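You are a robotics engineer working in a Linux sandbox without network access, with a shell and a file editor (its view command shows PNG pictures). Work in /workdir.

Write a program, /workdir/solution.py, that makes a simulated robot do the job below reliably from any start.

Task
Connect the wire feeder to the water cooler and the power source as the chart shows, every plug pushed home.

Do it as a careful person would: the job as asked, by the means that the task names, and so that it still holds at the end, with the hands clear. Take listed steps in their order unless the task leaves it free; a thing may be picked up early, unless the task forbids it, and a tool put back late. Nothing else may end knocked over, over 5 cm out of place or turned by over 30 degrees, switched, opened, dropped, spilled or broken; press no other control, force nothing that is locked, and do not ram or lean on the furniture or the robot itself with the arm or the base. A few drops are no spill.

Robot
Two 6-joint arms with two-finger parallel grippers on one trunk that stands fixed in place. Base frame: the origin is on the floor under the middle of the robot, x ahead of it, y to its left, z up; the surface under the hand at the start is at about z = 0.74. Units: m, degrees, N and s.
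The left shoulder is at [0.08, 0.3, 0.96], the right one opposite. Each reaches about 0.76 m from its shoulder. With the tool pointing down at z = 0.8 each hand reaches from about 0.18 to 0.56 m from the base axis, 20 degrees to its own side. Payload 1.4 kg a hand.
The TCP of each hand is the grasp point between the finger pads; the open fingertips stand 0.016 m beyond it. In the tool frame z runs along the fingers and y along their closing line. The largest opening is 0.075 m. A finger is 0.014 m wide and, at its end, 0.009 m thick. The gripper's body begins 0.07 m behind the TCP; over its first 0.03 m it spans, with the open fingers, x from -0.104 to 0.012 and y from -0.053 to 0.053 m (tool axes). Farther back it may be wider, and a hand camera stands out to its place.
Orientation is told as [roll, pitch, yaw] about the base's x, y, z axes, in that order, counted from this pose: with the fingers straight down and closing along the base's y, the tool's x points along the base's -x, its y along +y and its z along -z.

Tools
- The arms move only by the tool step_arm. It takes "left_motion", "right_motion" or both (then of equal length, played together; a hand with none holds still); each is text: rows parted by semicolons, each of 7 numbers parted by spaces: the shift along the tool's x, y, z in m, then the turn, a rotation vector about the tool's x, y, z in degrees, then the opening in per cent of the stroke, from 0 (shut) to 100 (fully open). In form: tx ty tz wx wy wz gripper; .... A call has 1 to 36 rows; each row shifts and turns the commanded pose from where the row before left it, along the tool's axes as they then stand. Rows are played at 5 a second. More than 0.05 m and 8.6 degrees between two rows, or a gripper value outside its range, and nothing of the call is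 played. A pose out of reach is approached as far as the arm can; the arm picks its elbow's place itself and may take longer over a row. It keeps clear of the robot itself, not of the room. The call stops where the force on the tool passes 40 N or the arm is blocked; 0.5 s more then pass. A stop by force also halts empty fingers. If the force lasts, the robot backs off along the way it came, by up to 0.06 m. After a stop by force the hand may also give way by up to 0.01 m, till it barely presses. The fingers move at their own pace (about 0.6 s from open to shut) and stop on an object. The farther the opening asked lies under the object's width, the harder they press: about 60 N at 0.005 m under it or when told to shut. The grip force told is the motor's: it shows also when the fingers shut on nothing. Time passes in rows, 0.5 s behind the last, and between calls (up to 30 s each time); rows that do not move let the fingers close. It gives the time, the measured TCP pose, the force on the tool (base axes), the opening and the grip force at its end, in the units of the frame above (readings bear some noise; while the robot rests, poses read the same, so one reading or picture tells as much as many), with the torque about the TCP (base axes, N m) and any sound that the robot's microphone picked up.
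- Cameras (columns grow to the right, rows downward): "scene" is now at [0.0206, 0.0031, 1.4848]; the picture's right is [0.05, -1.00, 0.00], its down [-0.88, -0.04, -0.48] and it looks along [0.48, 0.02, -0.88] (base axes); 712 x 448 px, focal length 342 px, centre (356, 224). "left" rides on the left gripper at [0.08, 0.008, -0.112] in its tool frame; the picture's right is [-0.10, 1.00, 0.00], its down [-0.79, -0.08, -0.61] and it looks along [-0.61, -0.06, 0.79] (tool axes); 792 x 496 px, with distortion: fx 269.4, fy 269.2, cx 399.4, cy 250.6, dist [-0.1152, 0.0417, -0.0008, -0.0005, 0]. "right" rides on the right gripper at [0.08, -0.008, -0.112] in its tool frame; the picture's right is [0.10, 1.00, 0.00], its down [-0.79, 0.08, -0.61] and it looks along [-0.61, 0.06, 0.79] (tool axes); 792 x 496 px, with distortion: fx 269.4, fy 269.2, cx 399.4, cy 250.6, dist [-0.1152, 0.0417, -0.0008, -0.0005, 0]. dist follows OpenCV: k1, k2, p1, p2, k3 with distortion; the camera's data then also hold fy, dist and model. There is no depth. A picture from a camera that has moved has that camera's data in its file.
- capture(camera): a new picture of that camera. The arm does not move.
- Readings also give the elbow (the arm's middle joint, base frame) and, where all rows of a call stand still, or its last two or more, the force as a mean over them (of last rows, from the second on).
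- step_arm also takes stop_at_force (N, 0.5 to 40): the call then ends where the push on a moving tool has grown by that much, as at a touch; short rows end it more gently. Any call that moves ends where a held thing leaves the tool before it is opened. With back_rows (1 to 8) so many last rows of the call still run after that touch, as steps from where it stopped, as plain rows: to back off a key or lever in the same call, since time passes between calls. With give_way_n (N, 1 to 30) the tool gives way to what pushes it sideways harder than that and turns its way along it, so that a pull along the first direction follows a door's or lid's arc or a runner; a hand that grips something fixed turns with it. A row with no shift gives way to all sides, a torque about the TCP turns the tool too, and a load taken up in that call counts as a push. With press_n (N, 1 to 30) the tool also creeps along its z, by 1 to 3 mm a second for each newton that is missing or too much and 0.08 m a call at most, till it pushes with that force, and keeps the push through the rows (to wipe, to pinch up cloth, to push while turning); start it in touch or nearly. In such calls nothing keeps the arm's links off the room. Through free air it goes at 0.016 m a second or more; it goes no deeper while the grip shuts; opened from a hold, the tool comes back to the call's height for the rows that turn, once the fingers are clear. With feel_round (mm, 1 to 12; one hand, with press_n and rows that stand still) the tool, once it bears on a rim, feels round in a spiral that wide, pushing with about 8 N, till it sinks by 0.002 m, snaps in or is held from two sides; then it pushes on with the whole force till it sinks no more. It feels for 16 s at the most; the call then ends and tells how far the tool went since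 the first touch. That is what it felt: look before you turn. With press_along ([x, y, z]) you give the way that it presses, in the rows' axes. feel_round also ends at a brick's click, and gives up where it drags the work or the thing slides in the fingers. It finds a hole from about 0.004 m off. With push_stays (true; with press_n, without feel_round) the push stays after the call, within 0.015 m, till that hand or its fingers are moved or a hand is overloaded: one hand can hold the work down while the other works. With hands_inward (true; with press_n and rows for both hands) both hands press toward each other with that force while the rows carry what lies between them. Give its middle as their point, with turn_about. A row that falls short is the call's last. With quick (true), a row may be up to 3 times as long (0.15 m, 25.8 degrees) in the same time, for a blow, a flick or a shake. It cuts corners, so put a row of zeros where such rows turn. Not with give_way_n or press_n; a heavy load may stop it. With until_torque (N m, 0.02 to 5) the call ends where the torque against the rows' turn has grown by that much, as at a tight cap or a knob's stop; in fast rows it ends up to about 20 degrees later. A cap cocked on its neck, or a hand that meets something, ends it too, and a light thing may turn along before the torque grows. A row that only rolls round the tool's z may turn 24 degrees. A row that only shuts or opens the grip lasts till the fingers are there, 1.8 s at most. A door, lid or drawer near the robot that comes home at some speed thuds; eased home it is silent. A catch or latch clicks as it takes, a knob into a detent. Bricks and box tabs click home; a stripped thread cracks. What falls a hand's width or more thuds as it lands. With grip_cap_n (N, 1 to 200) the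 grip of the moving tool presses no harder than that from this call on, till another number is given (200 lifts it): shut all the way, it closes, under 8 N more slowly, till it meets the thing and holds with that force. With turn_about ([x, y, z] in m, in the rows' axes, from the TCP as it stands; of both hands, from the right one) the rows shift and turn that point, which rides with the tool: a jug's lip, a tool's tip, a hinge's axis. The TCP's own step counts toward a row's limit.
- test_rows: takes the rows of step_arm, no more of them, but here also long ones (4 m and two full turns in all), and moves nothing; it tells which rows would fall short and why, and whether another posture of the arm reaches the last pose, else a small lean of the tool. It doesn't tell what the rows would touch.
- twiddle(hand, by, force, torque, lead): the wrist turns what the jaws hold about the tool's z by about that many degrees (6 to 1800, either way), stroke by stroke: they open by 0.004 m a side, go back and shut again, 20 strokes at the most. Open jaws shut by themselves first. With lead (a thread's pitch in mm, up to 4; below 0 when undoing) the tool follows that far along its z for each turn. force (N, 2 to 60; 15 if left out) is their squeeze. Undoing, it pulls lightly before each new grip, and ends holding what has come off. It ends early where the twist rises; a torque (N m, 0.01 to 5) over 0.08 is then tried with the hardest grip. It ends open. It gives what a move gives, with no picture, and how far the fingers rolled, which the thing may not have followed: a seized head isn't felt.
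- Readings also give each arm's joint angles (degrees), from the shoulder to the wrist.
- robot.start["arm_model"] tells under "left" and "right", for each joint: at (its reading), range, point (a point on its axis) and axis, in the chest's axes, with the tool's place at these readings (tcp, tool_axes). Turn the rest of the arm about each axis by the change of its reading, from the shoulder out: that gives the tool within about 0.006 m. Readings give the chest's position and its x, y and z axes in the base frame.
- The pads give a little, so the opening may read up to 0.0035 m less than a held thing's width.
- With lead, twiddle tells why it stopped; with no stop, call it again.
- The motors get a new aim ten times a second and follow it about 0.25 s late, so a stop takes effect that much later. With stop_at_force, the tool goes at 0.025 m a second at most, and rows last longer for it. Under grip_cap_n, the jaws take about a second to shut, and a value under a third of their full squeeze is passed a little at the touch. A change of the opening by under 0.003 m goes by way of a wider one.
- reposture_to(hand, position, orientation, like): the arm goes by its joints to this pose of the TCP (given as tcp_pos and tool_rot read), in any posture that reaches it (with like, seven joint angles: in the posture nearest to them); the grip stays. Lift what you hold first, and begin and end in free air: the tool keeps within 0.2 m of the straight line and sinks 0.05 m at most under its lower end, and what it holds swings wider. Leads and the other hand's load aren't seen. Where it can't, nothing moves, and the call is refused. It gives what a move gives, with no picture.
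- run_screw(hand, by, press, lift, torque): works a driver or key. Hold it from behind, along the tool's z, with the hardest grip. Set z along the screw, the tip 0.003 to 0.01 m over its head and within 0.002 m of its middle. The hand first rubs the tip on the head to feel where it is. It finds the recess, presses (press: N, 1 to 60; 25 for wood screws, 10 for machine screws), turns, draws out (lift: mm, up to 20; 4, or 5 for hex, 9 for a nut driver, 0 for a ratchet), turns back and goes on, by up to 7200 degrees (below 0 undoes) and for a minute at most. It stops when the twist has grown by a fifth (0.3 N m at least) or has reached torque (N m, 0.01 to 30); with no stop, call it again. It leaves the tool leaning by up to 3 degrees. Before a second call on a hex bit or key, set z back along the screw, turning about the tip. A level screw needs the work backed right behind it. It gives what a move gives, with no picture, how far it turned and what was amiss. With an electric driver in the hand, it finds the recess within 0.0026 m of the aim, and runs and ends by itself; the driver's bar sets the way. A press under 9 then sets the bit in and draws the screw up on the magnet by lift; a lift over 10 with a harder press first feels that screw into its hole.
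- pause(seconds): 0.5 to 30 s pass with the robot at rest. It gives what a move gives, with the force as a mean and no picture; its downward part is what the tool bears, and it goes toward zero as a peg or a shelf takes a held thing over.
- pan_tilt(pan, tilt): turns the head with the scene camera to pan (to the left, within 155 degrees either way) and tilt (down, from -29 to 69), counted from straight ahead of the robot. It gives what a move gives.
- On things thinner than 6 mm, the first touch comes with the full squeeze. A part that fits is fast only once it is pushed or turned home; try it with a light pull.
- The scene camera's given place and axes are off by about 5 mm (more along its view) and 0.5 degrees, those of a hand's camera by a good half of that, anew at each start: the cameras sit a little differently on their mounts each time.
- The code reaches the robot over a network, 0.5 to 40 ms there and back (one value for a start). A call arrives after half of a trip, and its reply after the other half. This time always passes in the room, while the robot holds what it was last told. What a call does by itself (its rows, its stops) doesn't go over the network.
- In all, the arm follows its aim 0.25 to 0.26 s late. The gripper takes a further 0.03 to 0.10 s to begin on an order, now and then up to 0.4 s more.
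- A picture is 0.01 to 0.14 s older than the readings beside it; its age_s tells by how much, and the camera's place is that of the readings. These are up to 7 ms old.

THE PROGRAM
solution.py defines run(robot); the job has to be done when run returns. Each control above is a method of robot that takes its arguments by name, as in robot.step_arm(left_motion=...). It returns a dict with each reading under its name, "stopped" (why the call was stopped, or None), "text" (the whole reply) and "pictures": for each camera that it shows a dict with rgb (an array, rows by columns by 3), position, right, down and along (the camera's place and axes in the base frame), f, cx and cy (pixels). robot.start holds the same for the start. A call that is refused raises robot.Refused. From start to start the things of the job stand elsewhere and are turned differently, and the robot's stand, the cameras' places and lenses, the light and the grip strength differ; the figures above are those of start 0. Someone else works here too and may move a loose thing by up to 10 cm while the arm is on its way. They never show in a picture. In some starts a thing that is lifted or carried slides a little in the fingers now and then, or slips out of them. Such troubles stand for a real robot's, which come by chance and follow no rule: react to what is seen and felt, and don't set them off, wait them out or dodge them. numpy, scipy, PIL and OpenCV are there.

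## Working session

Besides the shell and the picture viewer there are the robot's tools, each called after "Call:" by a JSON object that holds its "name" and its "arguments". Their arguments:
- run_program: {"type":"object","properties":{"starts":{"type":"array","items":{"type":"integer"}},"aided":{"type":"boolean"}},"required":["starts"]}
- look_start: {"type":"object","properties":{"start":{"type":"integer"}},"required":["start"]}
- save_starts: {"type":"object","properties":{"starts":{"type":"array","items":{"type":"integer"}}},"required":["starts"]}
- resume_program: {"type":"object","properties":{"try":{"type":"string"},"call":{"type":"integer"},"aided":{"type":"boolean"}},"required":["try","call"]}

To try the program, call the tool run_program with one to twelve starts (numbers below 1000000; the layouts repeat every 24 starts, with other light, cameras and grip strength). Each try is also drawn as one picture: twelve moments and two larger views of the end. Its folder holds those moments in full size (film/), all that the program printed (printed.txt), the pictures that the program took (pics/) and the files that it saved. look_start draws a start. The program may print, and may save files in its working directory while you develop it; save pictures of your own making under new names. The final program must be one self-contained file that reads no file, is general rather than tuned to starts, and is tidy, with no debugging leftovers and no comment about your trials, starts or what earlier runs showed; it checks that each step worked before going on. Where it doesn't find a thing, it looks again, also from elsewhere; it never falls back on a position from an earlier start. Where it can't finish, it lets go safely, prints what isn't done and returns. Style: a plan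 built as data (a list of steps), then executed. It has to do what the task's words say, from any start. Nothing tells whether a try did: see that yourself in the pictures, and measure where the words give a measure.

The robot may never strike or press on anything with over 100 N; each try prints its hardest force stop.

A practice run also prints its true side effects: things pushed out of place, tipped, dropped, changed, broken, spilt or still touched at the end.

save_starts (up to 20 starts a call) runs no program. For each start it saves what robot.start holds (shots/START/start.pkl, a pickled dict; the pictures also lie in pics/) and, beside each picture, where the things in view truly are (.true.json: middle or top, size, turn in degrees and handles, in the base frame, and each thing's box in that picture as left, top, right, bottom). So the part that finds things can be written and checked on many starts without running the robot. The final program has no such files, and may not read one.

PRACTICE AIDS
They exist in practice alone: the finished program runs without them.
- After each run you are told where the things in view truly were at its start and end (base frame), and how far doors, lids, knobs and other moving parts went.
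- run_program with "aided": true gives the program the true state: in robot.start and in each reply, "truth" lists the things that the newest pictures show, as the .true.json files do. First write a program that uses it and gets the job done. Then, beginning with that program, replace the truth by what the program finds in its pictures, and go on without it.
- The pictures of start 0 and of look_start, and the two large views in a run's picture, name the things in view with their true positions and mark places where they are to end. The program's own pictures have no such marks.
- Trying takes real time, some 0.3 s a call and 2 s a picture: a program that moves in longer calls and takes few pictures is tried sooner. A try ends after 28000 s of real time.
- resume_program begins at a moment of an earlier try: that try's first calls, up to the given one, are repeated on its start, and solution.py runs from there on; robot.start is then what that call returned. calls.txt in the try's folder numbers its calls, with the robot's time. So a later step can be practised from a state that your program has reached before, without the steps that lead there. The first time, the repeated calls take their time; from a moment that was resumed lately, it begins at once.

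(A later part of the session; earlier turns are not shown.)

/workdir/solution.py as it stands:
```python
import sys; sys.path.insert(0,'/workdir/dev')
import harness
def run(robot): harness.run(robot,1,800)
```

```bash
cd /workdir; cat src/p7_*.py
```

```text
# ------------------------------------------------------------------------------ the job

STILL = level(0, 0, 0, 0)
MOVES = 22
PLUG_MATCH = 0.25
STROKES = 22
NUDGES, PUSHES, PULLS = (8, 14), (20, 26, 32, 37), (4, 10, 16, 22)  # newtons


class Job:
    def __init__(self, robot):
        self.robot = robot
        self.body = Body(robot)
        mounts = {side: self.body.read[side].inverse() @ View(side, robot.start["pictures"][side]).read for side in SIDES}
        self.calibration = Calibration(self.body.read, mounts)
        self.drift = {side: STILL for side in SIDES}
        self.mounted = set()
        self.arms = []
        self.seated = []
        self.holds = {}
        self.tried = []
        self.drawn_to = []
        self.way_out = {}

    # --- seeing

    def view(self, camera, picture=None):
        """A picture with its pose, its looks and the robot marked in it."""
        view = View(camera, picture or self.robot.capture(camera=camera)["pictures"][camera])
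        if camera in SIDES and camera not in self.mounted and self.body.opening[camera] > STROKE - 0.002:
            if self.calibration.fit_mount(view, STROKE):
                self.mounted.add(camera)
        view.pose = self.calibration.camera(view)
        view.mark_trunk()
        for side in SIDES:
            if side == camera:
                view.mark_hand(self.calibration.mount[side], self.body.opening[side])
            else:
                centres, radii = self.balls(side)
                view.mark_balls(centres, radii + 0.008)
        view.classify()
        return view

    def look(self, camera, picture=None, wide=False):
        """A picture that has also been used to correct the calibration."""
        view = self.view(camera, picture)
        if camera == "scene" and not self.holds:
            self.calibration.find_machines(view)
        view.anchored = self.calibration.update(view, view.robot, wide)
        if camera in SIDES and not view.anchored:
            view.anchored = self.calibration.update(view, view.robot, wide=True)
        if camera in SIDES:
            self.drift[camera] = view.pose @ self.calibration.camera(view).inverse()
        return view

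    def bench(self, camera):
        return Bench(self.look(camera), self.calibration, self.seated)

    def lookout(self, side, wanted):
        """The pose with room for an arm that comes nearest to the wanted (back, left, heading, lean) at the feeder."""
        places = grid(np.arange(0.1, 0.25, 0.03), np.arange(-0.48, 0.49, 0.04), wanted[2] + np.arange(-40, 41, 20) * DEG,
                      np.array([10, 28, 47]) * DEG)
        back, left, heading, lean = places.T
        spots = self.calibration.panel("feeder") @ level(-back, left, 0.11 - 0.06 * lean, heading)
        tools = Pose(spots.at, tool_axes(spots.heading, lean))
        gap = self.room(side).clearance_at(tools, STROKE)
        merit = np.minimum(gap, 0.035) - np.abs(places - wanted) @ [0.05, 0.02, 0.01, 0.01]
        best = np.argmax(np.where(gap > 0.02, merit, -1))
        return (tools[best], merit[best]) if gap[best] > 0.02 else (None, -1)

    def benches(self, ways):
        """The bench as the head sees it, then as a free hand sees it toward the left (1) or the right (-1)."""
        yield self.bench("scene")
        for way in ways:
            lookouts = {side: self.lookout(side, (0.17, -0.05 * way, 90 * DEG * way, 28 * DEG))
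                        for side in self.arms if side not in self.holds}
            side = max(lookouts, key=lambda side: lookouts[side][1])
            if lookouts[side][0] is not None:
                self.go({side: lookouts[side][0]})
                bench = self.bench(side)
                self.park(side)
                yield bench

    # --- moving

    def joints(self, side):
        return self.calibration.true_joints(side, self.body.read[side])

    def balls(self, side):
        return self.calibration.balls(side, self.joints(side), self.body.opening[side])

    def tool(self, side):
        return self.drift[side] @ self.calibration.true_tool(side, self.body.read[side])

    def as_read(self, side, tool):
        read = self.calibration.read_tool(side, self.drift[side].inverse() @ tool)
        if np.isnan(read.at).any():
            raise Setback(f"a place is out of the {side} arm's reach")
        return read

    def room(self, side, alone=False):
        return Room(side, self.calibration, self.seated, None if alone else self.balls(other(side)))

    def room_beside(self, side, far_tool):
        """An arm's room when the other arm's tool is at a pose."""
        far = other(side)
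        return Room(side, self.calibration, self.seated, self.calibration.balls(far, self.calibration.joints(far, far_tool), 0.03))

    def anchor(self, colour):
        """Where the cable leaves the lead's seated plug, if there is one."""
        return next((socket_outlet(self.calibration, *end) for end in self.seated if end[0] == colour), None)

    def outlet(self, side):
        return self.holds[side].outlet(self.tool(side) @ self.holds[side].in_hand)

    def go(self, goals):
        """Takes one arm or both by a clear way to tool poses."""
        goal = np.array([self.calibration.joints(side, tool) for side, tool in goals.items()])
        if np.isnan(goal).any():
            raise Setback("a place is out of reach")
        movers = [Mover(self.room(side, alone=len(goals) == 2), max(self.body.opening[side], self.body.grip[side]),
                        self.holds[side].load if side in self.holds else np.zeros((0, 3))) for side in goals]
        ties = []
        for side in set(goals) & set(self.holds):
            ties = [self.anchor(self.holds[side].colour), *(self.outlet(far) for far in self.holds if far not in goals)]
        ties = [tie.points([(STIFF_END, 0, 0)])[0] for tie in ties if tie]
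        cable = CABLE_LENGTH + sum(hold.cable - CABLE_LENGTH for hold in self.holds.values())
        route = Router(movers, ties, tether_length(cable)).route(np.array([self.joints(side) for side in goals]), goal)
        self.drift.update({side: STILL for side in goals})
        self.body.move({side: forward(side, self.calibration.read_joints(side, route[:, i])) for i, side in enumerate(goals)}, rest=1)
        for side in goals:
            if np.linalg.norm(self.body.read[side].at - self.body.aim[side].at) > 0.03:
                raise Setback(f"the {side} arm fell short")

    def glide(self, side, *tools, pace=0.5, **options):
        self.body.move({side: [self.as_read(side, tool) for tool in tools]}, pace=pace, **options)

    def settle(self, side, tool, within=0.0007):
        """Glides to a pose, and makes up for what the soft joints leave short."""
        for _ in range(3):
            self.glide(side, tool, rest=1)
            if not within < np.linalg.norm(self.tool(side).at - tool.at) < 0.008:
                break

    def park(self, side):
        missing = PARKED - self.calibration.read_joints(side, self.joints(side))
        if np.abs(missing).max() > 6 * DEG:
            self.go({side: self.calibration.tool(side, self.joints(side) + missing)})

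    def loaded(self, side, tool, point, force):
        """The command that keeps the soft wrist at a pose while a point on the tool pushes with a force."""
        q = backward(side, self.as_read(side, tool))
        places = forward(side, q + 1e-5 * np.vstack([np.zeros(6), np.eye(6)])).points([point])[:, 0]
        torque = (places[1:] - places[0]) / 1e-5 @ force
        return forward(side, q + torque / JOINT_STIFFNESS)

    # --- choosing what to take

    def takers(self, colour, machine):
        """The arms that can push a plug into this socket."""
        lead, socket = LEADS[colour], self.calibration.socket(machine, colour)
        return [side for side in self.arms
                if plugging_pose(self.room(side, alone=True), lead, socket, nominal_plug(lead))[1] > ENOUGH_ROOM]

    def ends_to_hold(self, colour):
        """By machine, the arms that may hold the ends needed for the next socket: if they can, one arm has each free end."""
        takers = {machine: self.takers(colour, machine) for machine, _ in CHART[colour] if (colour, machine) not in self.seated}
        if len(takers) == 2 and all(own_side(colour, machine) in takers[machine] for machine in takers):
            return {machine: [own_side(colour, machine)] for machine in MACHINES if machine in takers}
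        return dict(list(takers.items())[:1])

    def free_end(self, bench, colour, machine, tie):
        """The sighting of the end that is to go into this machine, or None. The tie is where the other end is held, if it is."""
        lead = LEADS[colour]
        ends = [bench.sighting(lead, plug, match) for plug, match in bench.plugs(lead) if match > PLUG_MATCH]
        ends = sorted((end for end in ends if end.credit > PLUG_MATCH - 0.1), key=lambda end: -end.credit)
        if tie:
            ends = [end for end in ends if 0.15 < np.linalg.norm((end.plug.at - tie.at)[:2]) < CABLE_LENGTH + lead.length + 0.01]
            ends = ends or sorted(bench.lost_ends(lead), key=lambda end: -np.linalg.norm(end.plug.at - tie.at))
            return ends[0] if ends else None
        if len(ends) < 2:
            ends += [lost for lost in bench.lost_ends(lead) if all(np.linalg.norm(lost.plug.at - end.plug.at) > 0.2 for end in ends)]
        outward = SIDES[own_side(colour, machine)] * self.calibration.panel("feeder").axes[:, 1]
        if len(ends) == 1 and (ends[0].plug.at - ends[0].spine.at[-1]) @ outward < 0:
            return None
        return max(ends[:2], key=lambda end: end.plug.at @ outward, default=None)

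    def laying(self, hold):
        """How a held end is best laid down: (merit, roll, spine, where the other hand goes if it has the other end); or None."""
        partner = self.holds.get(other(hold.side))
        rooms = {side: self.room(side, alone=True) for side in SIDES}
        takers = self.ends_to_hold(hold.colour).get(hold.machine) or [hold.side]
        for spine, roll, merit in places_to_lay(hold, rooms, takers, self.anchor(hold.colour)):
            if not partner:
                return merit, roll, spine, {}
            room = self.room_beside(partner.side, hold.tools_at(spine, roll)[1])
            tool = following_pose(room, partner, hold.outlet(spine), hold.cable + partner.cable - CABLE_LENGTH)
            if tool:
                return merit, roll, spine, {partner.side: tool}
        return None

    def best_hold(self, holds):
        """The best of the holds, shunning those like one that has been tried; or None. A moving hold is judged by its laying too."""
        def merit(hold):
            alike = [tried for tried in self.tried if (tried.side, tried.ready) == (hold.side, hold.ready)
                     and np.linalg.norm(tried.spine.at - hold.spine.at) < 0.025]
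            return hold.merit - 0.008 * len(alike) ** 2

        best, best_merit, kinds = None, -1, set()
        for hold in sorted(holds, key=merit, reverse=True):
            kind = hold.side, hold.ready, hold.flip, hold.lean
            if kind not in kinds and merit(hold) > best_merit:
                kinds.add(kind)
                loss = 0 if hold.ready else max(0.02 - (self.laying(hold) or [-2])[0], 0) / 2
                if merit(hold) - loss > best_merit:
                    best, best_merit = hold, merit(hold) - loss
        return best

    def choose_hold(self, colour, machine, takers):
        """The next hold on the way to having this machine's end of the lead ready in the hand of a taker; or None."""
        tie = self.anchor(colour) or next(map(self.outlet, self.holds), None)
        way = SIDES[own_side(colour, machine)]
        for bench in self.benches([way] * bool(self.drawn_to[1:]) if self.holds else (way, -way)):
            end = self.free_end(bench, colour, machine, tie)
            if end:
                rooms = {side: self.room(side) for side in self.arms if side not in self.holds}
                holds = [hold for room in rooms.values() for hold in moving_holds(room, colour, machine, end, tie)]
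                if end.match > 0:
                    holds += [hold for side in takers for hold in ready_holds(rooms[side], colour, machine, end)]
                hold = self.best_hold(holds)
                if hold:
                    return hold
        return None

    # --- handling leads

    def aim_again(self, hold):
        """The hold, corrected sideways by a look from close behind."""
        bench, lead = self.bench(hold.side), hold.lead
        if hold.behind > lead.length:
            spine, match = bench.cable_near(lead, hold.spine)
        else:
            plug, match = bench.plug_near(lead, hold.sighting.plug)
            spine = plug @ hold.sighting.plug.inverse() @ hold.spine
        if match > PLUG_MATCH:
            spine = spine.moved((spine.inverse() @ hold.spine).at[0] * spine.ahead)
            if room_to_grasp(self.room(hold.side), hold.tools_at(spine), hold.radius) > -0.001:
                return replace(hold, spine=spine)
        if bench.shows("wood", hold.spine.points(grid(np.linspace(-0.015, 0.015, 7), [0], [0]))).mean() > 0:
            raise Setback("it is not where it was seen")
        return hold

    def touch_down(self, side, tool, above):
        """Lowers the tool to a pose, or till it bears on something. Returns how far it stays above the pose."""
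        self.way_out[side] = above
        self.glide(side, tool.toward(above, 0.85), tool.toward(above, 0.55), rest=1)
        with suppress(Setback):
            self.glide(side, tool, pace=0.1, stop_at_force=15)
        return (self.tool(side).at - tool.at)[2]

    def pick_up(self, hold):
        side = hold.side
        self.tried.append(hold)
        self.body.grip[side] = open_for(hold.radius)
        self.go({side: hold.tools_at(hold.spine)[1]})
        hold = self.aim_again(hold)
        too_high = self.touch_down(side, *hold.tools_at(hold.spine))
        self.body.set_grip(side, 0)
        width = self.body.opening[side]
        if not -0.0045 < width - 2 * hold.radius < 0.002:
            raise Setback("the fingers did not close on it alone")
        plug = self.tool(side).inverse() @ hold.spine @ Pose(np.array([hold.behind, 0, 0]), spin(0, hold.roll))
        plug = Pose(plug.at * [1, 0, 1], spin(1, np.arctan2(plug.ahead[0], plug.ahead[2]) - np.pi / 2))
        self.holds[side] = replace(hold, plug=plug, width=width, ready=hold.ready and too_high < 0.005)
        self.back_away()

    def put_down(self, hold):
        """Lays a held end where its plug can then be taken ready; failing that, back where it was."""
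        _, roll, spine, following = self.laying(hold) or (0, hold.roll, hold.spine, {})
        tool, above = hold.tools_at(spine, roll)
        self.go({hold.side: above, **following})
        self.touch_down(hold.side, tool.toward(above, 0.04), above)
        del self.holds[hold.side]

    def draw_straight(self, hold):
        """Pulls a lead by its held end toward the station, each time to a new place, which shifts its other end."""
        tool = drawing_pose(self.room(hold.side), hold, self.drawn_to)
        if not tool:
            raise Setback("there is no room to draw it out")
        self.drawn_to.append(tool.at)
        self.go({hold.side: tool})

    def plug_in(self, hold):
        """Takes a held plug to its socket, with the other end following if that is held too, and pushes it home."""
        side, lead, partner = hold.side, hold.lead, self.holds.get(other(hold.side))

        def mouth_now():
            return plugging_pose(self.room(side, alone=True), lead, self.calibration.socket(hold.machine, hold.colour), hold.plug)[0]

        mouth = mouth_now()
        goals = {side: mouth.moved(0.008 * UP - 0.028 * mouth.ahead) @ hold.plug.inverse()}
        hold.ready = False
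        if partner:
            goals[partner.side] = following_pose(self.room_beside(partner.side, goals[side]), partner,
                                                 socket_outlet(self.calibration, hold.colour, hold.machine), CABLE_LENGTH)
            if not goals[partner.side]:
                raise Setback("there is no room for the hand with the other end")
        self.go(goals)
        if abs(self.body.opening[side] - hold.width) > 0.002:
            raise Setback("the plug has slid in the fingers")
        self.look(side)
        mouth = mouth_now()
        self.way_out[side] = mouth.moved(-0.03 * mouth.ahead) @ hold.plug.inverse()
        self.push_home(side, lead, mouth, hold.plug)
        self.seated.append((hold.colour, hold.machine))
        del self.holds[side]
        self.way_out[side] = self.tool(side).moved(0.035 * mouth.axes[:, 2] - 0.02 * mouth.ahead)

    def push_home(self, side, lead, mouth, plug):
        """Feels for the socket with short strokes of the plug's tip, and pushes the plug in till it clicks."""
        frame = level(*mouth.at, mouth.heading)
        ahead = np.array([0.001, 0, 0])

        def tool_at(place):
            return mouth.moved(frame.axes @ place) @ plug.inverse()

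        def press(*places, force=0):
            """Aims the tip at places in the socket's frame, bearing on with a force. Returns where it gets to."""
            commands = [self.loaded(side, tool_at(place + wind_up), plug.at, force * mouth.ahead) @ lag for place in places]
            self.body.play({side: commands}, pace=0.12)
            return (frame.inverse() @ self.tool(side) @ plug).at

        def drive(tip, forces, enough):
            """Pushes with each force for as long as the plug goes on, till it clicks or is deep enough."""
            for force in forces:
                last = -1
                while last + 0.001 < tip[0] < enough and "snap" not in self.body.heard:
                    last, tip = tip[0], press(tip + 2 * ahead, force=force)
            return tip

        spots = MM * grid([0], np.arange(-8, 8.1, 0.5), np.arange(-8, 10.1, 0.5))
        prior = (1 + np.square((spots - MM * np.array([0, SIDES[side], 1.5])) / 0.005).sum(1)) ** -2
        self.settle(side, tool_at(spots[np.argmax(prior)] - 14 * ahead))
        lag, wind_up = self.body.read[side].inverse() @ self.body.aim[side], np.zeros(3)
        misses = []
        for _ in range(STROKES):
            rim, chance = min((miss[0] for miss in misses), default=0.001), prior.copy()
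            for miss in misses:
                apart = np.square(spots - miss)[:, 1:].sum(1)
                chance *= 1 - 0.9 * np.exp(-apart / 0.002 ** 2)
                if miss[0] > rim + 0.001:
                    chance *= 0.2 + np.exp(-apart / 0.003 ** 2)
            aim = spots[np.argmax(chance)] + [rim, 0, 0]
            wind_up += (aim - press(aim - 9 * ahead, aim - 9 * ahead, aim - 4 * ahead)) * [0, 1, 1]
            tip = touch = press(aim + 3 * ahead)
            if tip[0] > rim + 0.0012:
                tip = drive(tip, NUDGES, rim + 0.005)
            if tip[0] >= rim + 0.005:
                break
            misses.append(np.r_[max(touch[0], tip[0] - 0.001), touch[1:]])
        else:
            raise Setback("the plug did not find the socket")

        tip = drive(tip, NUDGES + PUSHES, rim + lead.pin + 0.015)
        if "snap" in self.body.heard:
            press(tip)
            return
        for pull in PULLS:
            if tip[0] > rim:
                tip = press(tip - 6 * ahead, force=-pull)
        raise Setback("the plug did not click home")

    def back_away(self):
        while self.way_out:
            self.glide(*self.way_out.popitem())

    def check_holds(self):
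        """Notes what has slid in the fingers or out of them."""
        for side, hold in list(self.holds.items()):
            width = self.body.opening[side]
            if width < 0.004:
                print(f"The {hold.colour} lead has slipped out of the {side} hand.")
                del self.holds[side]
            elif abs(width - hold.width) > 0.002:
                hold.ready = False

    def free_hands(self):
        """Opens, backs away and parks each hand that has nothing to hold, in spite of setbacks."""
        for _ in range(3):
            try:
                self.check_holds()
                free = [side for side in SIDES if side not in self.holds]
                for side in free:
                    if self.body.grip[side] == 0:
                        self.body.set_grip(side, min(STROKE, self.body.opening[side] + 0.015))
                self.back_away()
                for side in free:
                    self.park(side)
                return
            except Setback as setback:
                print(f"Freeing the hands: {setback}")

    def attempt(self, action, *details):
        try:
            action(*details)
        except Setback as setback:
            print(f"Setback: {setback}")
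        self.free_hands()

    def take_end(self, colour, machine, takers):
        hold = self.choose_hold(colour, machine, takers)
        if hold:
            self.pick_up(hold)
        elif self.holds:
            self.draw_straight(*self.holds.values())
        else:
            raise Setback(f"the {colour} lead's end is not in view and in reach")

    def next_move(self, colour):
        """Does the next thing toward seating a plug: both ends are taken ready first, so that neither falls off the bench."""
        wanted = self.ends_to_hold(colour)
        missing = [machine for machine in wanted if all(hold.machine != machine for hold in self.holds.values())]
        unready = [hold for hold in self.holds.values() if not hold.ready]
        if unready:
            self.put_down(unready[-1])
        elif not missing:
            self.plug_in(min(self.holds.values(), key=lambda hold: hold.machine != "feeder"))
        elif self.holds and not self.drawn_to:
            self.draw_straight(*self.holds.values())
        else:
            self.take_end(colour, missing[0], wanted[missing[0]])

    def lay_all_down(self):
        for side in 2 * list(self.holds):
            if side in self.holds:
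                self.attempt(self.put_down, self.holds[side])
        self.holds.clear()
        self.free_hands()

    def look_close(self, side):
        tool, _ = self.lookout(side, (0.1, 0.12 * SIDES[side], 0, 47 * DEG))
        if tool:
            self.go({side: tool})
            if self.look(side, wide=True).anchored and side not in self.arms:
                self.arms.append(side)

    # --- the steps

    def get_bearings(self):
        """Finds the machines, and the errors of the cameras and of the arms."""
        pictures = self.robot.start["pictures"]
        self.look("scene", pictures["scene"])
        self.arms = [side for side in SIDES if self.look(side, pictures[side], wide=True).anchored]
        self.free_hands()
        self.look("scene")
        for side in SIDES:
            self.attempt(self.look_close, side)

    def lay_out(self, colour):
        """Brings a lead's left end to the station, where the leads that are connected before it will not cover it."""
        self.tried = []
        for _ in range(3):
            if not self.holds:
                self.attempt(self.take_end, colour, "cooler", ["left"])
        self.lay_all_down()

    def connect(self, colour):
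        """Brings this lead's plugs into their sockets, unless they sit there."""
        self.tried, self.drawn_to = [], []
        for _ in range(MOVES):
            if any((colour, machine) not in self.seated for machine, _ in CHART[colour]):
                self.attempt(self.next_move, colour)
        self.lay_all_down()

    def report(self):
        for colour, ends in CHART.items():
            for machine, label in ends:
                if (colour, machine) not in self.seated:
                    print(f"Not done: the {colour} lead is not in {label} of the {machine}.")


def make_plan():
    """Leads go in from right to left, so that their left ends stay uncovered, and lower sockets before the ones over them.
    A second round makes good what is missing."""
    first = [("connect", "black"), ("connect", "green"), ("connect", "grey")]
    last = [("connect", "blue"), ("connect", "red")]
    return [("get_bearings",), *first, ("lay_out", "red"), *last, *first, *last, ("report",)]


def run(robot):
    job = Job(robot)
    for action, *details in make_plan():
        getattr(job, action)(*details)
```

```bash
cd /workdir; cat src/p1_*.py
```

```text
"""Connect the wire feeder to the water cooler and the power source as the chart shows.

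The job is a list of steps (see make_plan), one for each plug. Lengths are in metres and angles in
radians. The arms' readings are some degrees off, so every picture of the machines' front panels
also refines a calibration, and all planning is done in the calibrated frame.
"""
from contextlib import suppress
from dataclasses import dataclass, field, replace

import cv2
import numpy as np
from scipy.sparse.csgraph import dijkstra
from scipy.spatial.transform import Rotation

MM = 1e-3
DEG = np.pi / 180
UP = np.array([0.0, 0.0, 1.0])

# ------------------------------------------------------------------------------ the things

TABLE = 0.74
SOCKET_ROW = TABLE + 0.055
WALL = 0.32  # from the middle of the cooler to the bench's left end

# The chart: each lead joins two sockets, which are ringed in its colour.
CHART = {
    "blue": (("feeder", "IN"), ("cooler", "OUT")),
    "red": (("feeder", "OUT"), ("cooler", "IN")),
    "green": (("feeder", "GAS"), ("power", "GAS")),
    "grey": (("feeder", "CTRL"), ("power", "CTRL")),
    "black": (("feeder", "PLUS"), ("power", "PLUS")),
}


@dataclass
class Design:
    """A machine. Places on its front panel are in mm: to the right of its middle, and above its
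    lower row of sockets."""
    width: float
    depth: float
    top: float
    paint: str
    sockets: dict
    screws: tuple
    band: tuple
    prints: tuple = ()
    knobs: tuple = ()


MACHINES = {
    "cooler": Design(0.17, 0.24, 0.94, "blue", {"blue": (-40, 0), "red": (40, 0)},
                     screws=(72, -33, 99.5), band=(-78, 78, 111, 137),
                     prints=tuple((-56, 56, v - 2.3, v + 2.3) for v in (56, 65, 74.2, 83.3, 92.3))),
    "feeder": Design(0.29, 0.27, 0.94, "",
                     {"blue": (-110, 0), "red": (-55, 60), "green": (0, 0), "grey": (55, 60),
                      "black": (110, 0)},
                     screws=(131, -33, 99), band=(-136.5, 136.5, 110, 136.5)),
    "power": Design(0.20, 0.30, 0.96, "red", {"green": (-62, 0), "grey": (0, 60), "black": (62, 0)},
                    screws=(86, -33, 118), band=(-92, 92, 127.7, 155),
                    prints=((-75.6, -31.4, 95.3, 116.4),), knobs=((56, 103),)),
}
RING_RADIUS = 19.3 * MM


@dataclass
class Lead:
    """A lead and how its plugs are held. The parts of a plug run from its tip backward, each as
    (start, end, radius at the start, radius at the end, look) in mm; the last is the cable."""
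    parts: tuple
    radius: float
    pin: float
    hold_at: float
    lean: float

    @property
    def length(self):
        return self.parts[-1][0] * MM

    @property
    def cable_radius(self):
        return self.parts[-1][2] * MM

    @property
    def look(self):
        return self.parts[-1][4]


def hose(colour):
    return Lead(((0, 14, 3.5, 3.5, "brass"), (14, 23, 8.3, 8.3, "brass"), (23, 56, 9, 9, colour),
                 (56, 68, 4.5, 4.5, colour)), 9 * MM, 14 * MM, 53 * MM, 47 * DEG)


LEADS = {
    "blue": hose("blue"),
    "red": hose("red"),
    "green": hose("green"),
    "grey": Lead(((0, 14, 8.5, 8.5, "neutral"), (14, 46, 11.7, 11.7, "light"), (46, 62, 8.5, 6, "dark"),
                  (62, 74, 4.5, 4.5, "light")), 12 * MM, 14 * MM, 50 * MM, 48.5 * DEG),
    "black": Lead(((0, 20, 6, 6, "brass"), (20, 64, 12.5, 12.5, "dark"), (64, 82, 9.7, 6.5, "dark"),
                   (82, 94, 5, 5, "dark")), 13 * MM, 20 * MM, 62 * MM, 46 * DEG),
}
CABLE_LENGTH = 0.444

# ------------------------------------------------------------------------------ geometry


def unit(v):
    return v / np.linalg.norm(v, axis=-1, keepdims=True)


def spin(axis, angle):
    """Rotation matrices about one coordinate axis."""
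    angle = np.asarray(angle, float)
    i, j = (axis + 1) % 3, (axis + 2) % 3
    m = np.zeros(angle.shape + (3, 3))
    m[..., axis, axis] = 1
    m[..., i, i] = m[..., j, j] = np.cos(angle)
    m[..., j, i] = np.sin(angle)
    m[..., i, j] = -np.sin(angle)
    return m


def turn(vector):
    return Rotation.from_rotvec(vector).as_matrix()


def turn_vector(matrix):
    return Rotation.from_matrix(matrix).as_rotvec()


def apply(axes, v):
    return (axes @ np.asarray(v, float)[..., None])[..., 0]


def grid(*ranges):
    """All combinations of the given values, one to a row."""
    return np.stack(np.meshgrid(*ranges, indexing="ij"), -1).reshape(-1, len(ranges))


@dataclass
class Pose:
    """A place and three axes (the matrix's columns), or an array of them."""
    at: np.ndarray
    axes: np.ndarray

    def __post_init__(self):
        if self.at.shape != self.axes.shape[:-1]:
            shape = np.broadcast_shapes(self.at.shape, self.axes.shape[:-1])
            self.at, self.axes = np.broadcast_to(self.at, shape), np.broadcast_to(self.axes, shape + (3,))

    def __matmul__(self, other):
        return Pose(self.at + apply(self.axes, other.at), self.axes @ other.axes)

    def __getitem__(self, index):
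        return Pose(self.at[index], self.axes[index])

    def inverse(self):
        back = np.swapaxes(self.axes, -1, -2)
        return Pose(-apply(back, self.at), back)

    def points(self, local):
        return self.at[..., None, :] + np.asarray(local, float) @ np.swapaxes(self.axes, -1, -2)

    def moved(self, shift):
        return Pose(self.at + shift, self.axes)

    def nudged(self, twist):
        """Shifted and turned by six numbers in its own axes."""
        return self @ Pose(np.asarray(twist, float)[..., :3], turn(np.asarray(twist, float)[..., 3:]))

    def toward(self, other, share):
        share = np.asarray(share, float)[..., None]
        return Pose(self.at + share * (other.at - self.at),
                    self.axes @ turn(share * turn_vector(self.axes.T @ other.axes)))

    @property
    def ahead(self):
        return self.axes[..., 0]

    @property
    def heading(self):
        return np.arctan2(self.axes[..., 1, 0], self.axes[..., 0, 0])


def level(x, y, z, heading):
    x, y, z, heading = np.broadcast_arrays(x, y, z, heading)
    return Pose(np.stack([x, y, z], -1).astype(float), spin(2, heading))


def on_panel(places):
    """Panel places (mm) in the panel's frame, whose x points into the machine."""
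    places = np.asarray(places, float) * MM
    return np.stack([0 * places[..., 0], -places[..., 0], places[..., 1]], -1)


def tool_axes(heading, lean, roll=0.0):
    """Fingers down, leaning toward the heading and rolled about it; the jaws close across it."""
    return spin(2, heading) @ spin(0, roll) @ spin(1, np.pi - np.asarray(lean, float))


@dataclass
class Box:
    pose: Pose
    low: tuple
    high: tuple

    def distance(self, points):
        middle, half = np.add(self.high, self.low) / 2, np.subtract(self.high, self.low) / 2
        out = np.abs((points - self.pose.at) @ self.pose.axes - middle) - half
        return np.linalg.norm(np.maximum(out, 0), axis=-1) + np.minimum(out.max(-1), 0)

    def hit_by(self, origin, rays):
        """How far each ray goes before it enters the box (infinite if it misses)."""
        origin = (origin - self.pose.at) @ self.pose.axes
        rays = rays @ self.pose.axes + 1e-9
        a, b = (self.low - origin) / rays, (self.high - origin) / rays
        enter, leave = np.minimum(a, b).max(-1), np.maximum(a, b).min(-1)
        return np.where((enter < leave) & (enter > 0), enter, np.inf)


# ------------------------------------------------------------------------------ the robot

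SIDES = {"left": 1, "right": -1}
STROKE = 0.075
UPPER_ARM, FOREARM, FOREARM_BEND, WRIST_LINK = 0.26405, 0.25224, 13.76 * DEG, 0.0741
WRIST_TO_TCP = np.array([0.0441, 0.0, 0.1662])
JOINT_RANGE = np.array([[-140, 140], [-88, 118], [2, 175], [-88, 88], [2, 178], [-118, 118]]) * DEG
JOINT_STIFFNESS = np.array([400, 400, 400, 20, 20, 20])
BASE = level(0, 0, 0, 0)
TRUNK = (Box(BASE, (-0.09, -0.44, 0.805), (0.16, 0.44, 0.862)),
         Box(BASE, (-0.12, -0.12, 0.0), (0.10, 0.12, 0.81)),
         Box(BASE, (-0.12, -0.05, 0.86), (0.03, 0.05, 1.40)))
SHOULDERS = tuple(Box(level(0.06, 0.3 * way, 0.86, 0), (-0.05, -0.05, 0), (0.06, 0.05, 0.1)) for way in (-1, 1))

# Balls (x, y, z, radius in mm, tool frame) that fill one finger, from its pad, and the gripper.
FINGER_BALLS = MM * np.array([
    (0, 4, 11, 7), (-2, 7, -10, 9), (-22, 6, -10, 8), (-4, 12, -36, 12), (-28, 12, -36, 12),
    (-50, 8, -34, 9), (-1, 17, -56, 9), (-45, 17, -56, 9), (-70, 8, -47, 8), (-93, 5, -56, 8),
    (-93, 18, -56, 8)])
GRIPPER_BALLS = MM * np.array(
    [(x, y, -74, 11) for x in (-6, -35, -64, -92) for y in (-43, -15, 15, 43)]
    + [(-88, 0, -92, 16), (-44, 0, -105, 30), (-44, 0, -140, 30), (-44, 0, -175, 30),
       (20, 0, -118, 8), (50, 0, -118, 8), (85, 0, -118, 16)])
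WRIST_BALLS = MM * np.array(
    [(x, 22 * np.cos(a), 22 * np.sin(a), 16) for x in (-60, -88) for a in np.arange(6) * np.pi / 3]
    + [(-45, 0, -40, 22), (0, -15, -74, 36), (0, 15, -74, 36)])


def skeleton(side, q):
    """The shoulder, the forearm's frame at the elbow, the wrist's frame and the tool."""
    q1, q2, q3, q4, q5, q6 = np.moveaxis(np.asarray(q, float), -1, 0)
    plane = spin(2, -q1)
    shoulder = np.array([0.06, 0.3 * SIDES[side], 0.96]) + 0.02 * plane[..., 0]
    elbow = Pose(shoulder + UPPER_ARM * (plane @ spin(1, q2))[..., 2], plane @ spin(1, q2 + q3))
    wrist_axes = plane @ spin(1, q2 + q3 + q4)
    wrist = Pose(elbow.at + FOREARM * (plane @ spin(1, q2 + q3 - FOREARM_BEND))[..., 2]
                 + WRIST_LINK * wrist_axes[..., 2], wrist_axes)
    axes = wrist_axes @ spin(0, np.pi / 2 - q5) @ spin(2, -q6)
    return shoulder, elbow, wrist, Pose(wrist.at + axes @ WRIST_TO_TCP, axes)


def forward(side, q):
    return skeleton(side, q)[-1]


def backward(side, tool):
    """The joint angles for a tool pose, elbow up; not-a-number where it is too far away."""
    wrist = tool.at - tool.axes @ WRIST_TO_TCP - [0.06, 0.3 * SIDES[side], 0.96]
    azimuth = np.arctan2(wrist[..., 1], wrist[..., 0])
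    m = spin(2, -azimuth) @ tool.axes
    pitch = np.arctan2(m[..., 0, 2], m[..., 2, 2]) % (2 * np.pi)
    out = np.hypot(wrist[..., 0], wrist[..., 1]) - 0.02 - WRIST_LINK * np.sin(pitch)
    up = wrist[..., 2] - WRIST_LINK * np.cos(pitch)
    with np.errstate(invalid="ignore"):
        bend = np.arccos((out ** 2 + up ** 2 - UPPER_ARM ** 2 - FOREARM ** 2) / (2 * UPPER_ARM * FOREARM))
    q2 = np.arctan2(out, up) - np.arctan2(FOREARM * np.sin(bend), UPPER_ARM + FOREARM * np.cos(bend))
    q3 = bend + FOREARM_BEND
    return np.stack([-azimuth, q2, q3, pitch - q2 - q3, np.pi / 2 + np.arcsin(np.clip(m[..., 1, 2], -1, 1)),
                     -np.arctan2(m[..., 1, 0], m[..., 1, 1])], -1)


def hand_balls(opening):
    finger = FINGER_BALLS + [0, opening / 2, 0, 0]
    return np.vstack([finger, finger * [1, -1, 1, 1], GRIPPER_BALLS])


def arm_balls(side, q, opening):
    """Centres and radii of balls that fill an arm: the hand's first, the upper arm's last."""
    shoulder, elbow, wrist, tool = skeleton(side, q)
    hand = hand_balls(opening)
    forearm = [(-0.06, 0, z) for z in (0.2, 0.15, 0.1, 0.05)] + [(-0.02, 0, 0)]
    upper = shoulder[..., None, :] + np.array([[0.8], [0.6], [0.4], [0.2]]) * (elbow.at - shoulder)[..., None, :]
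    centres = [tool.points(hand[:, :3]), wrist.points(WRIST_BALLS[:, :3]), elbow.points(forearm), upper]
    radii = [hand[:, 3], WRIST_BALLS[:, 3], [0.035, 0.035, 0.038, 0.055, 0.068], [0.04] * 4]
    return np.concatenate(centres, -2), np.concatenate(radii)
```

```bash
cd /workdir; cat src/p4_*.py; cat dev/harness.py
```

```text
# ------------------------------------------------------------------------------ plugs and cables

SPINE_STEP = 0.012


def parts_met(lead, plugs, origin, rays):
    """For each plug pose (at its tip, x ahead) and each ray, the part that it meets first, or -1."""
    start = apply(np.swapaxes(plugs.axes, -1, -2), origin - plugs.at).astype(np.float32)
    ox, oy, oz = start.T[..., None]
    dx, dy, dz = np.moveaxis((np.swapaxes(plugs.axes, -1, -2) @ rays.T).astype(np.float32), 1, 0)
    square = dy * dy + dz * dz
    closest = -(oy * dy + oz * dz) / square
    miss = (oy * dz - oz * dy) ** 2 / square
    nearest, met = np.full(dx.shape, np.inf, np.float32), np.full(dx.shape, -1)
    for index, (front, back, first, last, _) in enumerate(lead.parts):
        half = np.sqrt(np.maximum((((first + last) / 2 * MM) ** 2 - miss) / square, 0))
        a, b = (-front * MM - ox) / dx, (-back * MM - ox) / dx
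        enter = np.maximum(closest - half, np.minimum(a, b))
        hit = (enter < np.minimum(closest + half, np.maximum(a, b))) & (enter < nearest)
        nearest, met = np.where(hit, enter, nearest), np.where(hit, index, met)
    return met


def fit_plug(view, evidence, lead, pose_at, spread, firmness=0.0):
    """Fits a plug's shape, posed by pose_at(x), to the picture. Returns its pose and a match from -1 to 1."""
    guess = pose_at(np.zeros((1, len(spread))))[0]
    room = lead.radius + 2 * spread[1] + 0.002
    uv, _ = view.project(guess.points(grid((-lead.length - 0.016, 0.008), (-room, room), (-room, room))))
    near = np.zeros(view.robot.shape, np.uint8)
    fill_hull(near, uv)
    rows, columns = np.nonzero(near)
    if len(rows) < 20:
        return guess, 0.0
    pick = RANDOM.integers(len(rows), size=2500)
    uv = np.column_stack([columns[pick], rows[pick]]) + RANDOM.uniform(-0.5, 0.5, (len(pick), 2))
    rays = view.rays_at(uv)
    gains = np.array([sample(evidence[part[4]], uv) for part in lead.parts] + [np.zeros(len(uv))])
    area = max(1, (parts_met(lead, guess[None], view.pose.at, rays) >= 0).sum())

    def match(x):
        met = parts_met(lead, pose_at(x), view.pose.at, rays)
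        return 2 * gains[met, np.arange(len(uv))].sum(1) / area

    best, _ = climb(lambda x: match(x) - firmness * np.square(x / spread).sum(1), np.zeros(len(spread)), spread,
                    rounds=8, keep=5, brood=14)
    return pose_at(best[None])[0], float(match(best[None])[0])


def plug_probes(lead):
    """(behind the tip, to the side, toward the camera, weight) of test points on and round a plug, by look."""
    probes = {part[4]: [] for part in lead.parts}
    for front, back, first, last, look in lead.parts:
        radius, body = (first + last) / 2 * MM, first * MM > 0.9 * lead.radius and look == lead.look
        for behind in np.linspace(front + 3, back - 3, 4 if body else 2) * MM:
            probes[look].append((behind, 0, radius, 1 if body else 1.5))
            for way in (-1, 1):
                if body:
                    probes[look].append((behind, way * 0.65 * radius, 0.75 * radius, 1))
                    probes[look].append((behind, way * (radius + 0.004), 0, -0.5))
                elif look == lead.look or front == 0:
                    probes[lead.look].append((behind, way * (radius + 0.005), 0, -0.5))
    probes[lead.look].append((-0.006, 0, 0, -1))
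    return {look: np.array(points) for look, points in probes.items()}


@dataclass
class Sighting:
    """One end of a lead: poses along it from the plug's tip backward, and which of them were seen."""
    plug: Pose
    match: float
    spine: Pose
    behind: np.ndarray
    shown: np.ndarray
    bench: "Bench" = field(repr=False)

    @property
    def credit(self):
        """The match, less something where no cable shows right behind the plug."""
        return self.match - 0.3 * (1 - self.shown[self.behind > 0.085][:8].mean())


class Bench:
    """What one picture shows of the bench top."""

    def __init__(self, view, calibration, seated=()):
        self.view = view
        rays = view.rays(2)
        reach = (TABLE + 0.015 - view.pose.at[2]) / np.minimum(rays[..., 2], -1e-3)
        cooler = calibration.panel("cooler")
        zones = Box(cooler, (-0.40, -0.98, -0.1), (-0.02, WALL, 0.1)), Box(cooler, (-0.1, -0.76, -0.1), (0.16, WALL, 0.1))
        hidden = np.all([zone.distance(view.pose.at + rays * reach[..., None]) > 0 for zone in zones], 0)
        for box in calibration.boxes(seated):
            hidden |= box.hit_by(view.pose.at, rays) < reach
        self.hidden = (view.enlarged(hidden) | view.robot) > 0
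        self.evidence = view.evidence(self.hidden, 0.5)

    def shows(self, look, points):
        """From -1 to 1: whether these points have that look; 0 where they cannot be seen."""
        uv, inside = self.view.project(points)
        return 2 * sample(self.evidence[look], uv) * inside

    def spill(self, look, points):
        """From 0 to 1: whether that look, or one like it, goes on at these points beside a lead."""
        return sample(self.view.looks["neutral" if look in ("dark", "light") else look], self.view.project(points)[0])

    def spots(self, look, height, radius, count):
        """Places on the bench, the thickest patches of that look first."""
        rows, columns = np.nonzero(self.evidence[look] > 0.1)
        if len(rows) == 0:
            return np.zeros((0, 3))
        pick = RANDOM.permutation(len(rows))[:20000]
        rays = self.view.rays_at(np.column_stack([columns[pick], rows[pick]]))
        points = self.view.pose.at + rays * ((height - self.view.pose.at[2]) / np.minimum(rays[:, 2:], -1e-3))
        points = points[np.unique(np.rint(points / 0.005), axis=0, return_index=True)[1]]
        ring = spin(2, np.arange(8) * np.pi / 4)[..., 0]
        inner, outer = (self.shows(look, points[:, None] + k * radius * ring).mean(1) for k in (0.7, 3))
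        return points[np.argsort(0.6 * outer - inner)[:count]]

    def plugs(self, lead):
        """The plugs of this lead that lie in view, as (pose, match), the best first."""
        height, probes = TABLE + lead.radius, plug_probes(lead)
        middle = np.array([-next(part[0] + part[1] for part in lead.parts if part[4] == lead.look) / 2 * MM, 0, 0])

        def pose_at(x):
            return level(x[:, 0], x[:, 1], height, x[:, 2]) @ Pose(-middle, np.eye(3))

        def score(x):
            plugs = pose_at(x)
            aside = unit(np.cross(plugs.ahead, self.view.pose.at - plugs.at))
            frames = Pose(plugs.at, np.stack([-plugs.ahead, aside, np.cross(aside, plugs.ahead)], -1))
            return sum(self.shows(look, frames.points(at[:, :3])) @ at[:, 3] for look, at in probes.items())

        spots = self.spots(lead.look, height, lead.radius, 300)
        starts = np.array([(x, y, heading) for x, y, _ in spots for heading in np.arange(20) * np.pi / 10])
        marks = score(starts) if len(starts) else np.zeros(0)
        found = []
        while len(found) < 3 and (marks > 0).any():
            close = np.linalg.norm(starts[:, :2] - starts[np.argmax(marks), :2], axis=1) < 0.03
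            x, _ = climb(score, starts[close], [0.003, 0.003, 6 * DEG], rounds=5)
            marks[close | (np.linalg.norm(starts[:, :2] - x[:2], axis=1) < 0.03)] = -1
            plug, match = fit_plug(self.view, self.evidence, lead, lambda d: pose_at(x + d),
                                   np.array([0.002, 0.002, 3 * DEG]), 0.001)
            flanks = grid(-lead.length * np.array([0.1, 0.4, 0.7, 1]), np.array([-1, 1]) * (lead.radius + 0.01), [0])
            found.append((plug, match - self.spill(lead.look, plug.points(flanks)).mean()))
        found.sort(key=lambda plug: -plug[1])
        middles = [plug.points([middle])[0] for plug, _ in found]
        return [found[i] for i in range(len(found))
                if all(np.linalg.norm(middles[i] - better) > 0.035 for better in middles[:i])]

    def trace(self, lead, start, length):
        """Follows a cable along the x of the start pose. Returns poses along it and how well each shows."""
        height, side = TABLE + lead.cable_radius, lead.cable_radius + 0.007
        paths = np.array([[[start.at[0], start.at[1], start.heading, 0, 0]]])
        marks = np.zeros(1)
        bends = np.arange(-4, 5) * 5 * DEG
        for _ in range(round(length / SPINE_STEP)):
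            parent, bend = np.repeat(np.arange(len(paths)), len(bends)), np.tile(bends, len(paths))
            x, y, heading, last_bend, _ = paths[parent, -1].T
            heading = heading + bend
            step = level(x + SPINE_STEP * np.cos(heading), y + SPINE_STEP * np.sin(heading), height, heading)
            shown = self.shows(lead.look, step.points([(-0.006, 0, 0), (0, 0.002, 0), (0, -0.002, 0)])).mean(1)
            spill = self.spill(lead.look, step.points([(0, side, 0), (0, -side, 0)])).max(1)
            shown = np.where(shown > 0, shown * (1 - 0.9 * spill), np.maximum(shown, -0.5))
            marks = marks[parent] + shown - 2 * bend ** 2 - 2 * (bend - last_bend) ** 2
            paths = np.concatenate([paths[parent], np.column_stack([step.at[:, :2], heading, bend, shown])[:, None]], 1)
            order = np.argsort(-marks)
            cells = np.rint(paths[order, -1, :3] / [0.003, 0.003, 8 * DEG])
            keep = order[np.sort(np.unique(cells, axis=0, return_index=True)[1])[:120]]
            paths, marks = paths[keep], marks[keep]
        x, y, heading, _, shown = paths[0, 1:].T
        return level(x, y, height, heading), shown

    def sighting(self, lead, plug, match):
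        """A plug in view with the cable behind it."""
        rear = plug @ level(-lead.length, 0, 0, np.pi)
        cable, shown = self.trace(lead, rear, CABLE_LENGTH)
        on_plug = np.arange(lead.pin + 0.014, lead.length - 0.004, 0.008)
        spine = level(*np.vstack([plug.at - on_plug[:, None] * plug.ahead, cable.at]).T,
                      np.r_[np.full(len(on_plug), plug.heading), cable.heading + np.pi])
        behind = np.r_[on_plug, lead.length + SPINE_STEP * np.arange(1, len(shown) + 1)]
        return Sighting(plug, match, spine, behind, np.r_[np.ones(len(on_plug)), shown] > 0.3, self)

    def lost_ends(self, lead):
        """Where a cable in view passes out of sight, each taken as an end with its plug just beyond."""
        spots = self.spots(lead.look, TABLE + lead.cable_radius, lead.cable_radius, 300)
        if len(spots) < 10:
            return []
        index, heading = grid(np.arange(len(spots)), np.arange(18) * np.pi / 18).T
        seeds = level(*spots[index.astype(int)].T, heading)
        shown = self.shows(lead.look, seeds.points(grid(np.arange(-0.03, 0.031, 0.006), (-0.011, 0, 0.011), [0])))
        seed = seeds[np.argmax(shown.reshape(len(index), -1, 3).mean(1) @ [-0.5, 1, -0.5])]
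        ends = []
        for way in (0, np.pi):
            cable, shown = self.trace(lead, seed @ level(0, 0, 0, way), CABLE_LENGTH)
            last = np.argmax(np.cumsum(shown - 0.15))
            end = self.sighting(lead, cable[last] @ level(lead.length + 0.01, 0, 0, 0), 0.0)
            end.shown &= end.behind > lead.length
            if end.shown.sum() > 6:
                ends.append(end)
        return ends

    def plug_near(self, lead, plug):
        """The plug that lies about where it is expected, and its match."""
        middle = level(lead.length / 2, 0, 0, 0)
        return fit_plug(self.view, self.evidence, lead, lambda x: plug @ middle.inverse() @ level(x[:, 0], x[:, 1], 0, x[:, 2]) @ middle,
                        np.array([0.006, 0.006, 4 * DEG]), 0.01)

    def cable_near(self, lead, pose):
        """The stretch of cable that lies nearest to where it is expected, and how well it shows."""
        along = np.linspace(-0.025, 0.025, 9)

        def pose_at(x):
            return pose @ level(0, x[:, 0], 0, x[:, 1])

        def score(x):
            stretch = pose_at(x)
            on = self.shows(lead.look, stretch.points(grid(along, np.array([-0.7, 0, 0.7]) * lead.cable_radius, [0])))
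            beside = self.spill(lead.look, stretch.points(grid(along, np.array([-2, 2]) * lead.cable_radius, [0])))
            return on.mean(1) - beside.mean(1) - 4 * np.abs(x[:, 0])

        x, shown = climb(score, grid(np.arange(-0.03, 0.031, 0.002), np.arange(-24, 25, 8) * DEG), [0.001, 3 * DEG], 4)
        return pose_at(x[None])[0], shown

    def clutter(self, lead, poses, places):
        """From 0 to 1: how much of other leads lies at these places (ahead, aside) about the poses."""
        points = poses.points(np.concatenate([places, np.zeros_like(places[..., :1])], -1))
        points[..., 2] = TABLE + 0.006
        looks = {other.look for other in LEADS.values()} - {lead.look}
        return np.minimum(3 * np.max([self.shows(look, points) for look in looks], 0).clip(0).mean(-1), 1)


"""dev harness: logs calls, snapshots the job; solution.py sets options and calls run"""
import sys,pickle,time,copy,functools,traceback,io,builtins
sys.path.insert(0,'/workdir/dev')
import sol; from sol import *
np.set_printoptions(precision=4,suppress=True,linewidth=200)
class Proxy:
    def __init__(s,robot,n=0):
        s.r=robot; s.start=robot.start; s.Refused=robot.Refused; s.n=n; s.log=[]; s.last=robot.start; s.truth=robot.start.get('truth')
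    def __getattr__(s,name):
        if name.startswith('__'): raise AttributeError(name)
        def call(**kw):
            r=getattr(s.r,name)(**kw); s.n+=1
            if 'time_s' in r: s.last=r
            if 'truth' in r and name=='capture': s.truth=r['truth']
            s.log.append((s.n,name,kw,{k:v for k,v in r.items() if k!='pictures'}))
            for l in r['text'].split('\n'):
                if l and not l.startswith(('left_','right_','time_s','chest','head','truth','left joints','right joints','picture','stops so')) and name!='capture': say('   |',l[:120])
            return r
        return call
P=None; LOG=[None]; FAIL=[]
def say(*a):
    if LOG[0] is None: LOG[0]=open('log.txt','w')
    print(f'[{P.n} {P.last["time_s"]:.0f}s]',*a,file=LOG[0],flush=True)
def told(*a): say('!!',*a); FAIL.append(a)
class Pk(pickle.Pickler):
    def persistent_id(s,o):
        if o is P: return 'robot'
        if isinstance(o,(Bench,View)): return 'none'
class Un(pickle.Unpickler):
    def persistent_load(s,i): return P if i=='robot' else None
def snap(job,tag,extra=None):
    with open(f'snap_{P.n:03d}_{tag}.pkl','wb') as f: Pk(f).dump((job,extra))
def load(f): return Un(open(f,'rb')).load()
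def wrap(cls,name,before=None,after=None):
    f=getattr(cls,name)
    def g(self,*a,**k):
        if before: before(self,*a,**k)
        r=f(self,*a,**k)
        if after: after(self,r,*a,**k)
        return r
    setattr(cls,name,g)
def tplug(colour,near):
    c=[t for t in (P.truth or []) if t['name']==colour+' plug' and 'centre' in t]
    return min(c,key=lambda t:np.linalg.norm(np.array(t['centre'])-near)) if c else None
def cmp(colour,plug):
    c=plug.at-plug.ahead*LEADS[colour].length/2; t=tplug(colour,c)
    return '' if t is None else "T(%.0f %.1f %.1f)"%tuple((np.array(t['centre'])-c)@plug.axes*1e3)+f" tilt {t['tilt']}"
def fr(p):
    q=JOB[0].calibration.panel('feeder').inverse()@p; return f'{-q.at[0]*100:.0f}/{q.at[1]*100:+.0f}@{q.heading/DEG:.0f}'
def hs(h): return f"{h.side[0].upper()}{'!' if h.ready else '~'}{h.machine[0]} {fr(h.spine)} s{h.behind*1e3:.0f}{' flip' if h.flip else ''} l{h.lean/DEG:.0f} r{h.roll/DEG:.0f} m{h.merit*1e3:.0f} match {h.sighting.match:.2f}"
def ts(side,tool):
    j=JOB[0]; p=tool@j.holds[side].in_hand; return f'{side[0].upper()} {fr(p)} h{(p.at[2]-TABLE)*100:.0f}'
VERB=[0]
def hooks():
    sol.print=told
    wrap(Job,'choose_hold',after=lambda j,h,*a:say('hold',hs(h),cmp(h.colour,h.sighting.plug)) if h else say('nohold'))
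    wrap(Job,'aim_again',after=lambda j,h,h0:(AIM.__setitem__(0,h),say('aimed' if h is not h0 else 'BLIND',np.round((h0.spine.inverse()@h.spine).at[:2]*1e3,1),f'{(h.spine.heading-h0.spine.heading)/DEG:.1f}',cmp(h.colour,h.spine@level(h.behind,0,0,0)) if h.ready else '')))
    def grip(b,r,side,o):
        if o==0:
            j=JOB[0]; h=AIM[0]; t=h.tools_at(h.spine)[0]; e=t.inverse()@j.tool(side); say('shut',b.opening[side],'F',b.force[side],'tool err',np.round((j.tool(side).at-t.at)@h.spine.axes*1e3,1),np.round(turn_vector(e.axes)/DEG,1))
    wrap(Body,'set_grip',after=grip)
    def lk(j,v,cam,*a,**k):
        if cam!='scene':
            d=j.drift[cam]; t=j.calibration.true_tool(cam,j.body.read[cam])
            if VERB[0]>1 or not v.anchored: say('look',cam,v.anchored,'drift',np.round(((d@t).at-t.at)*1e3,1),np.round(turn_vector(d.axes)/DEG,2),np.round(j.calibration.state[Calibration.SLOTS[cam]][:6]/DEG,1))
        elif not v.anchored: say('look scene',v.anchored)
        snap(j,'look',(cam,v.pose))
    wrap(Job,'look',after=lk)
    def ph(j,side,lead,mouth,held): snap(j,'push',(side,lead,mouth,held)); PUSH[:]=[side,mouth,held]; h=j.holds[side]; say('push',side[0].upper()+h.machine[0],'roll',round(np.arcsin(mouth.axes[2,1])/DEG),'held',np.round((nominal_plug(lead).inverse()@held).at*1e3,1),cmp(h.colour,j.tool(side)@held))
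    def done(*a):
        if TIPS: say('   tips',''.join(TIPS))
        PUSH.clear(); TIPS.clear()
    wrap(Job,'push_home',before=ph,after=done)
    def pl(b,r,paths,*a,**k):
        if PUSH and (VERB[0] or b.heard):
            side=PUSH[0]; TIPS.append('(%.1f %.1f %.1f %.0fN)'%(*((JOB[0].tool(side)@PUSH[2]).at-PUSH[1].at)@spin(2,PUSH[1].heading)*1e3,-b.force[side]@PUSH[1].ahead))
    wrap(Body,'play',after=pl)
    wrap(Job,'free_hands',before=done)
    def go(j,goals):
        if set(goals)&set(j.holds): say('carry',' '.join(ts(s,t) for s,t in goals.items()))
    wrap(Job,'go',before=go)
    wrap(Job,'put_down',before=lambda j,h:say('down',h.side[0].upper()))
    wrap(Job,'draw_straight',before=lambda j,h:say('draw',h.side[0].upper()))
    wrap(Job,'get_bearings',after=lambda j,r:say('arms',j.arms,'mounted',j.mounted))
    def cn(j,colour):
        if sum(c==colour for c,_ in j.seated)<2: say('==',colour,f'real {time.time()-T0:.0f}')
    def ch(j,colour):
        snap(j,'step',colour)
        if time.time()-T0>LIMIT[0]: raise TimeoutError
    wrap(Job,'next_move',before=ch)
    wrap(Job,'connect',before=cn); wrap(Job,'lay_out',before=cn)
    wrap(Job,'__init__',after=lambda j,*a:JOB.__setitem__(0,j))
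AIM=[None]
JOB=[None];TIPS=[];PUSH=[];T0=time.time();LIMIT=[1e9]
def start(robot,resume=None,verbose=0):
    global P
    VERB[0]=verbose; hooks()
    P=Proxy(robot,int(resume.split('snap_')[1].split('_')[0]) if resume else 0)
    if resume: JOB[0],extra=load(resume); return JOB[0],extra
    return None,None
def judge(job):
    P.capture(camera='scene'); out=[]
    for colour,lead in LEADS.items():
        for m,_ in CHART[colour]:
            s=job.calibration.socket(m,colour); c=s.at+s.ahead*(lead.pin-lead.length/2); t=tplug(colour,c)
            e=None if t is None else (np.array(t['centre'])-c)@s.axes*1e3
            ok=e is not None and np.abs(e).max()<5; say('end',colour,m,(colour,m) in job.seated,None if e is None else e.round(1))
            if not ok or (colour,m) not in job.seated: out.append(colour+'/'+m[0])
    return out
def run(robot,verbose=1,limit=1200):
    LIMIT[0]=limit; start(robot,None,verbose)
    try: sol.run(P)
    except TimeoutError: print('TIMEOUT')
    except Exception: traceback.print_exc(file=LOG[0]); print(traceback.format_exc()[-400:])
    finally:
        miss=judge(JOB[0]) if P.truth else '?'; print('seated',len(JOB[0].seated),'missing',miss,'setbacks',len(FAIL),f'real {time.time()-T0:.0f} cpu {time.process_time():.0f}'); finish()
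def finish(): pickle.dump(P.log,open('log.pkl','wb'))
```

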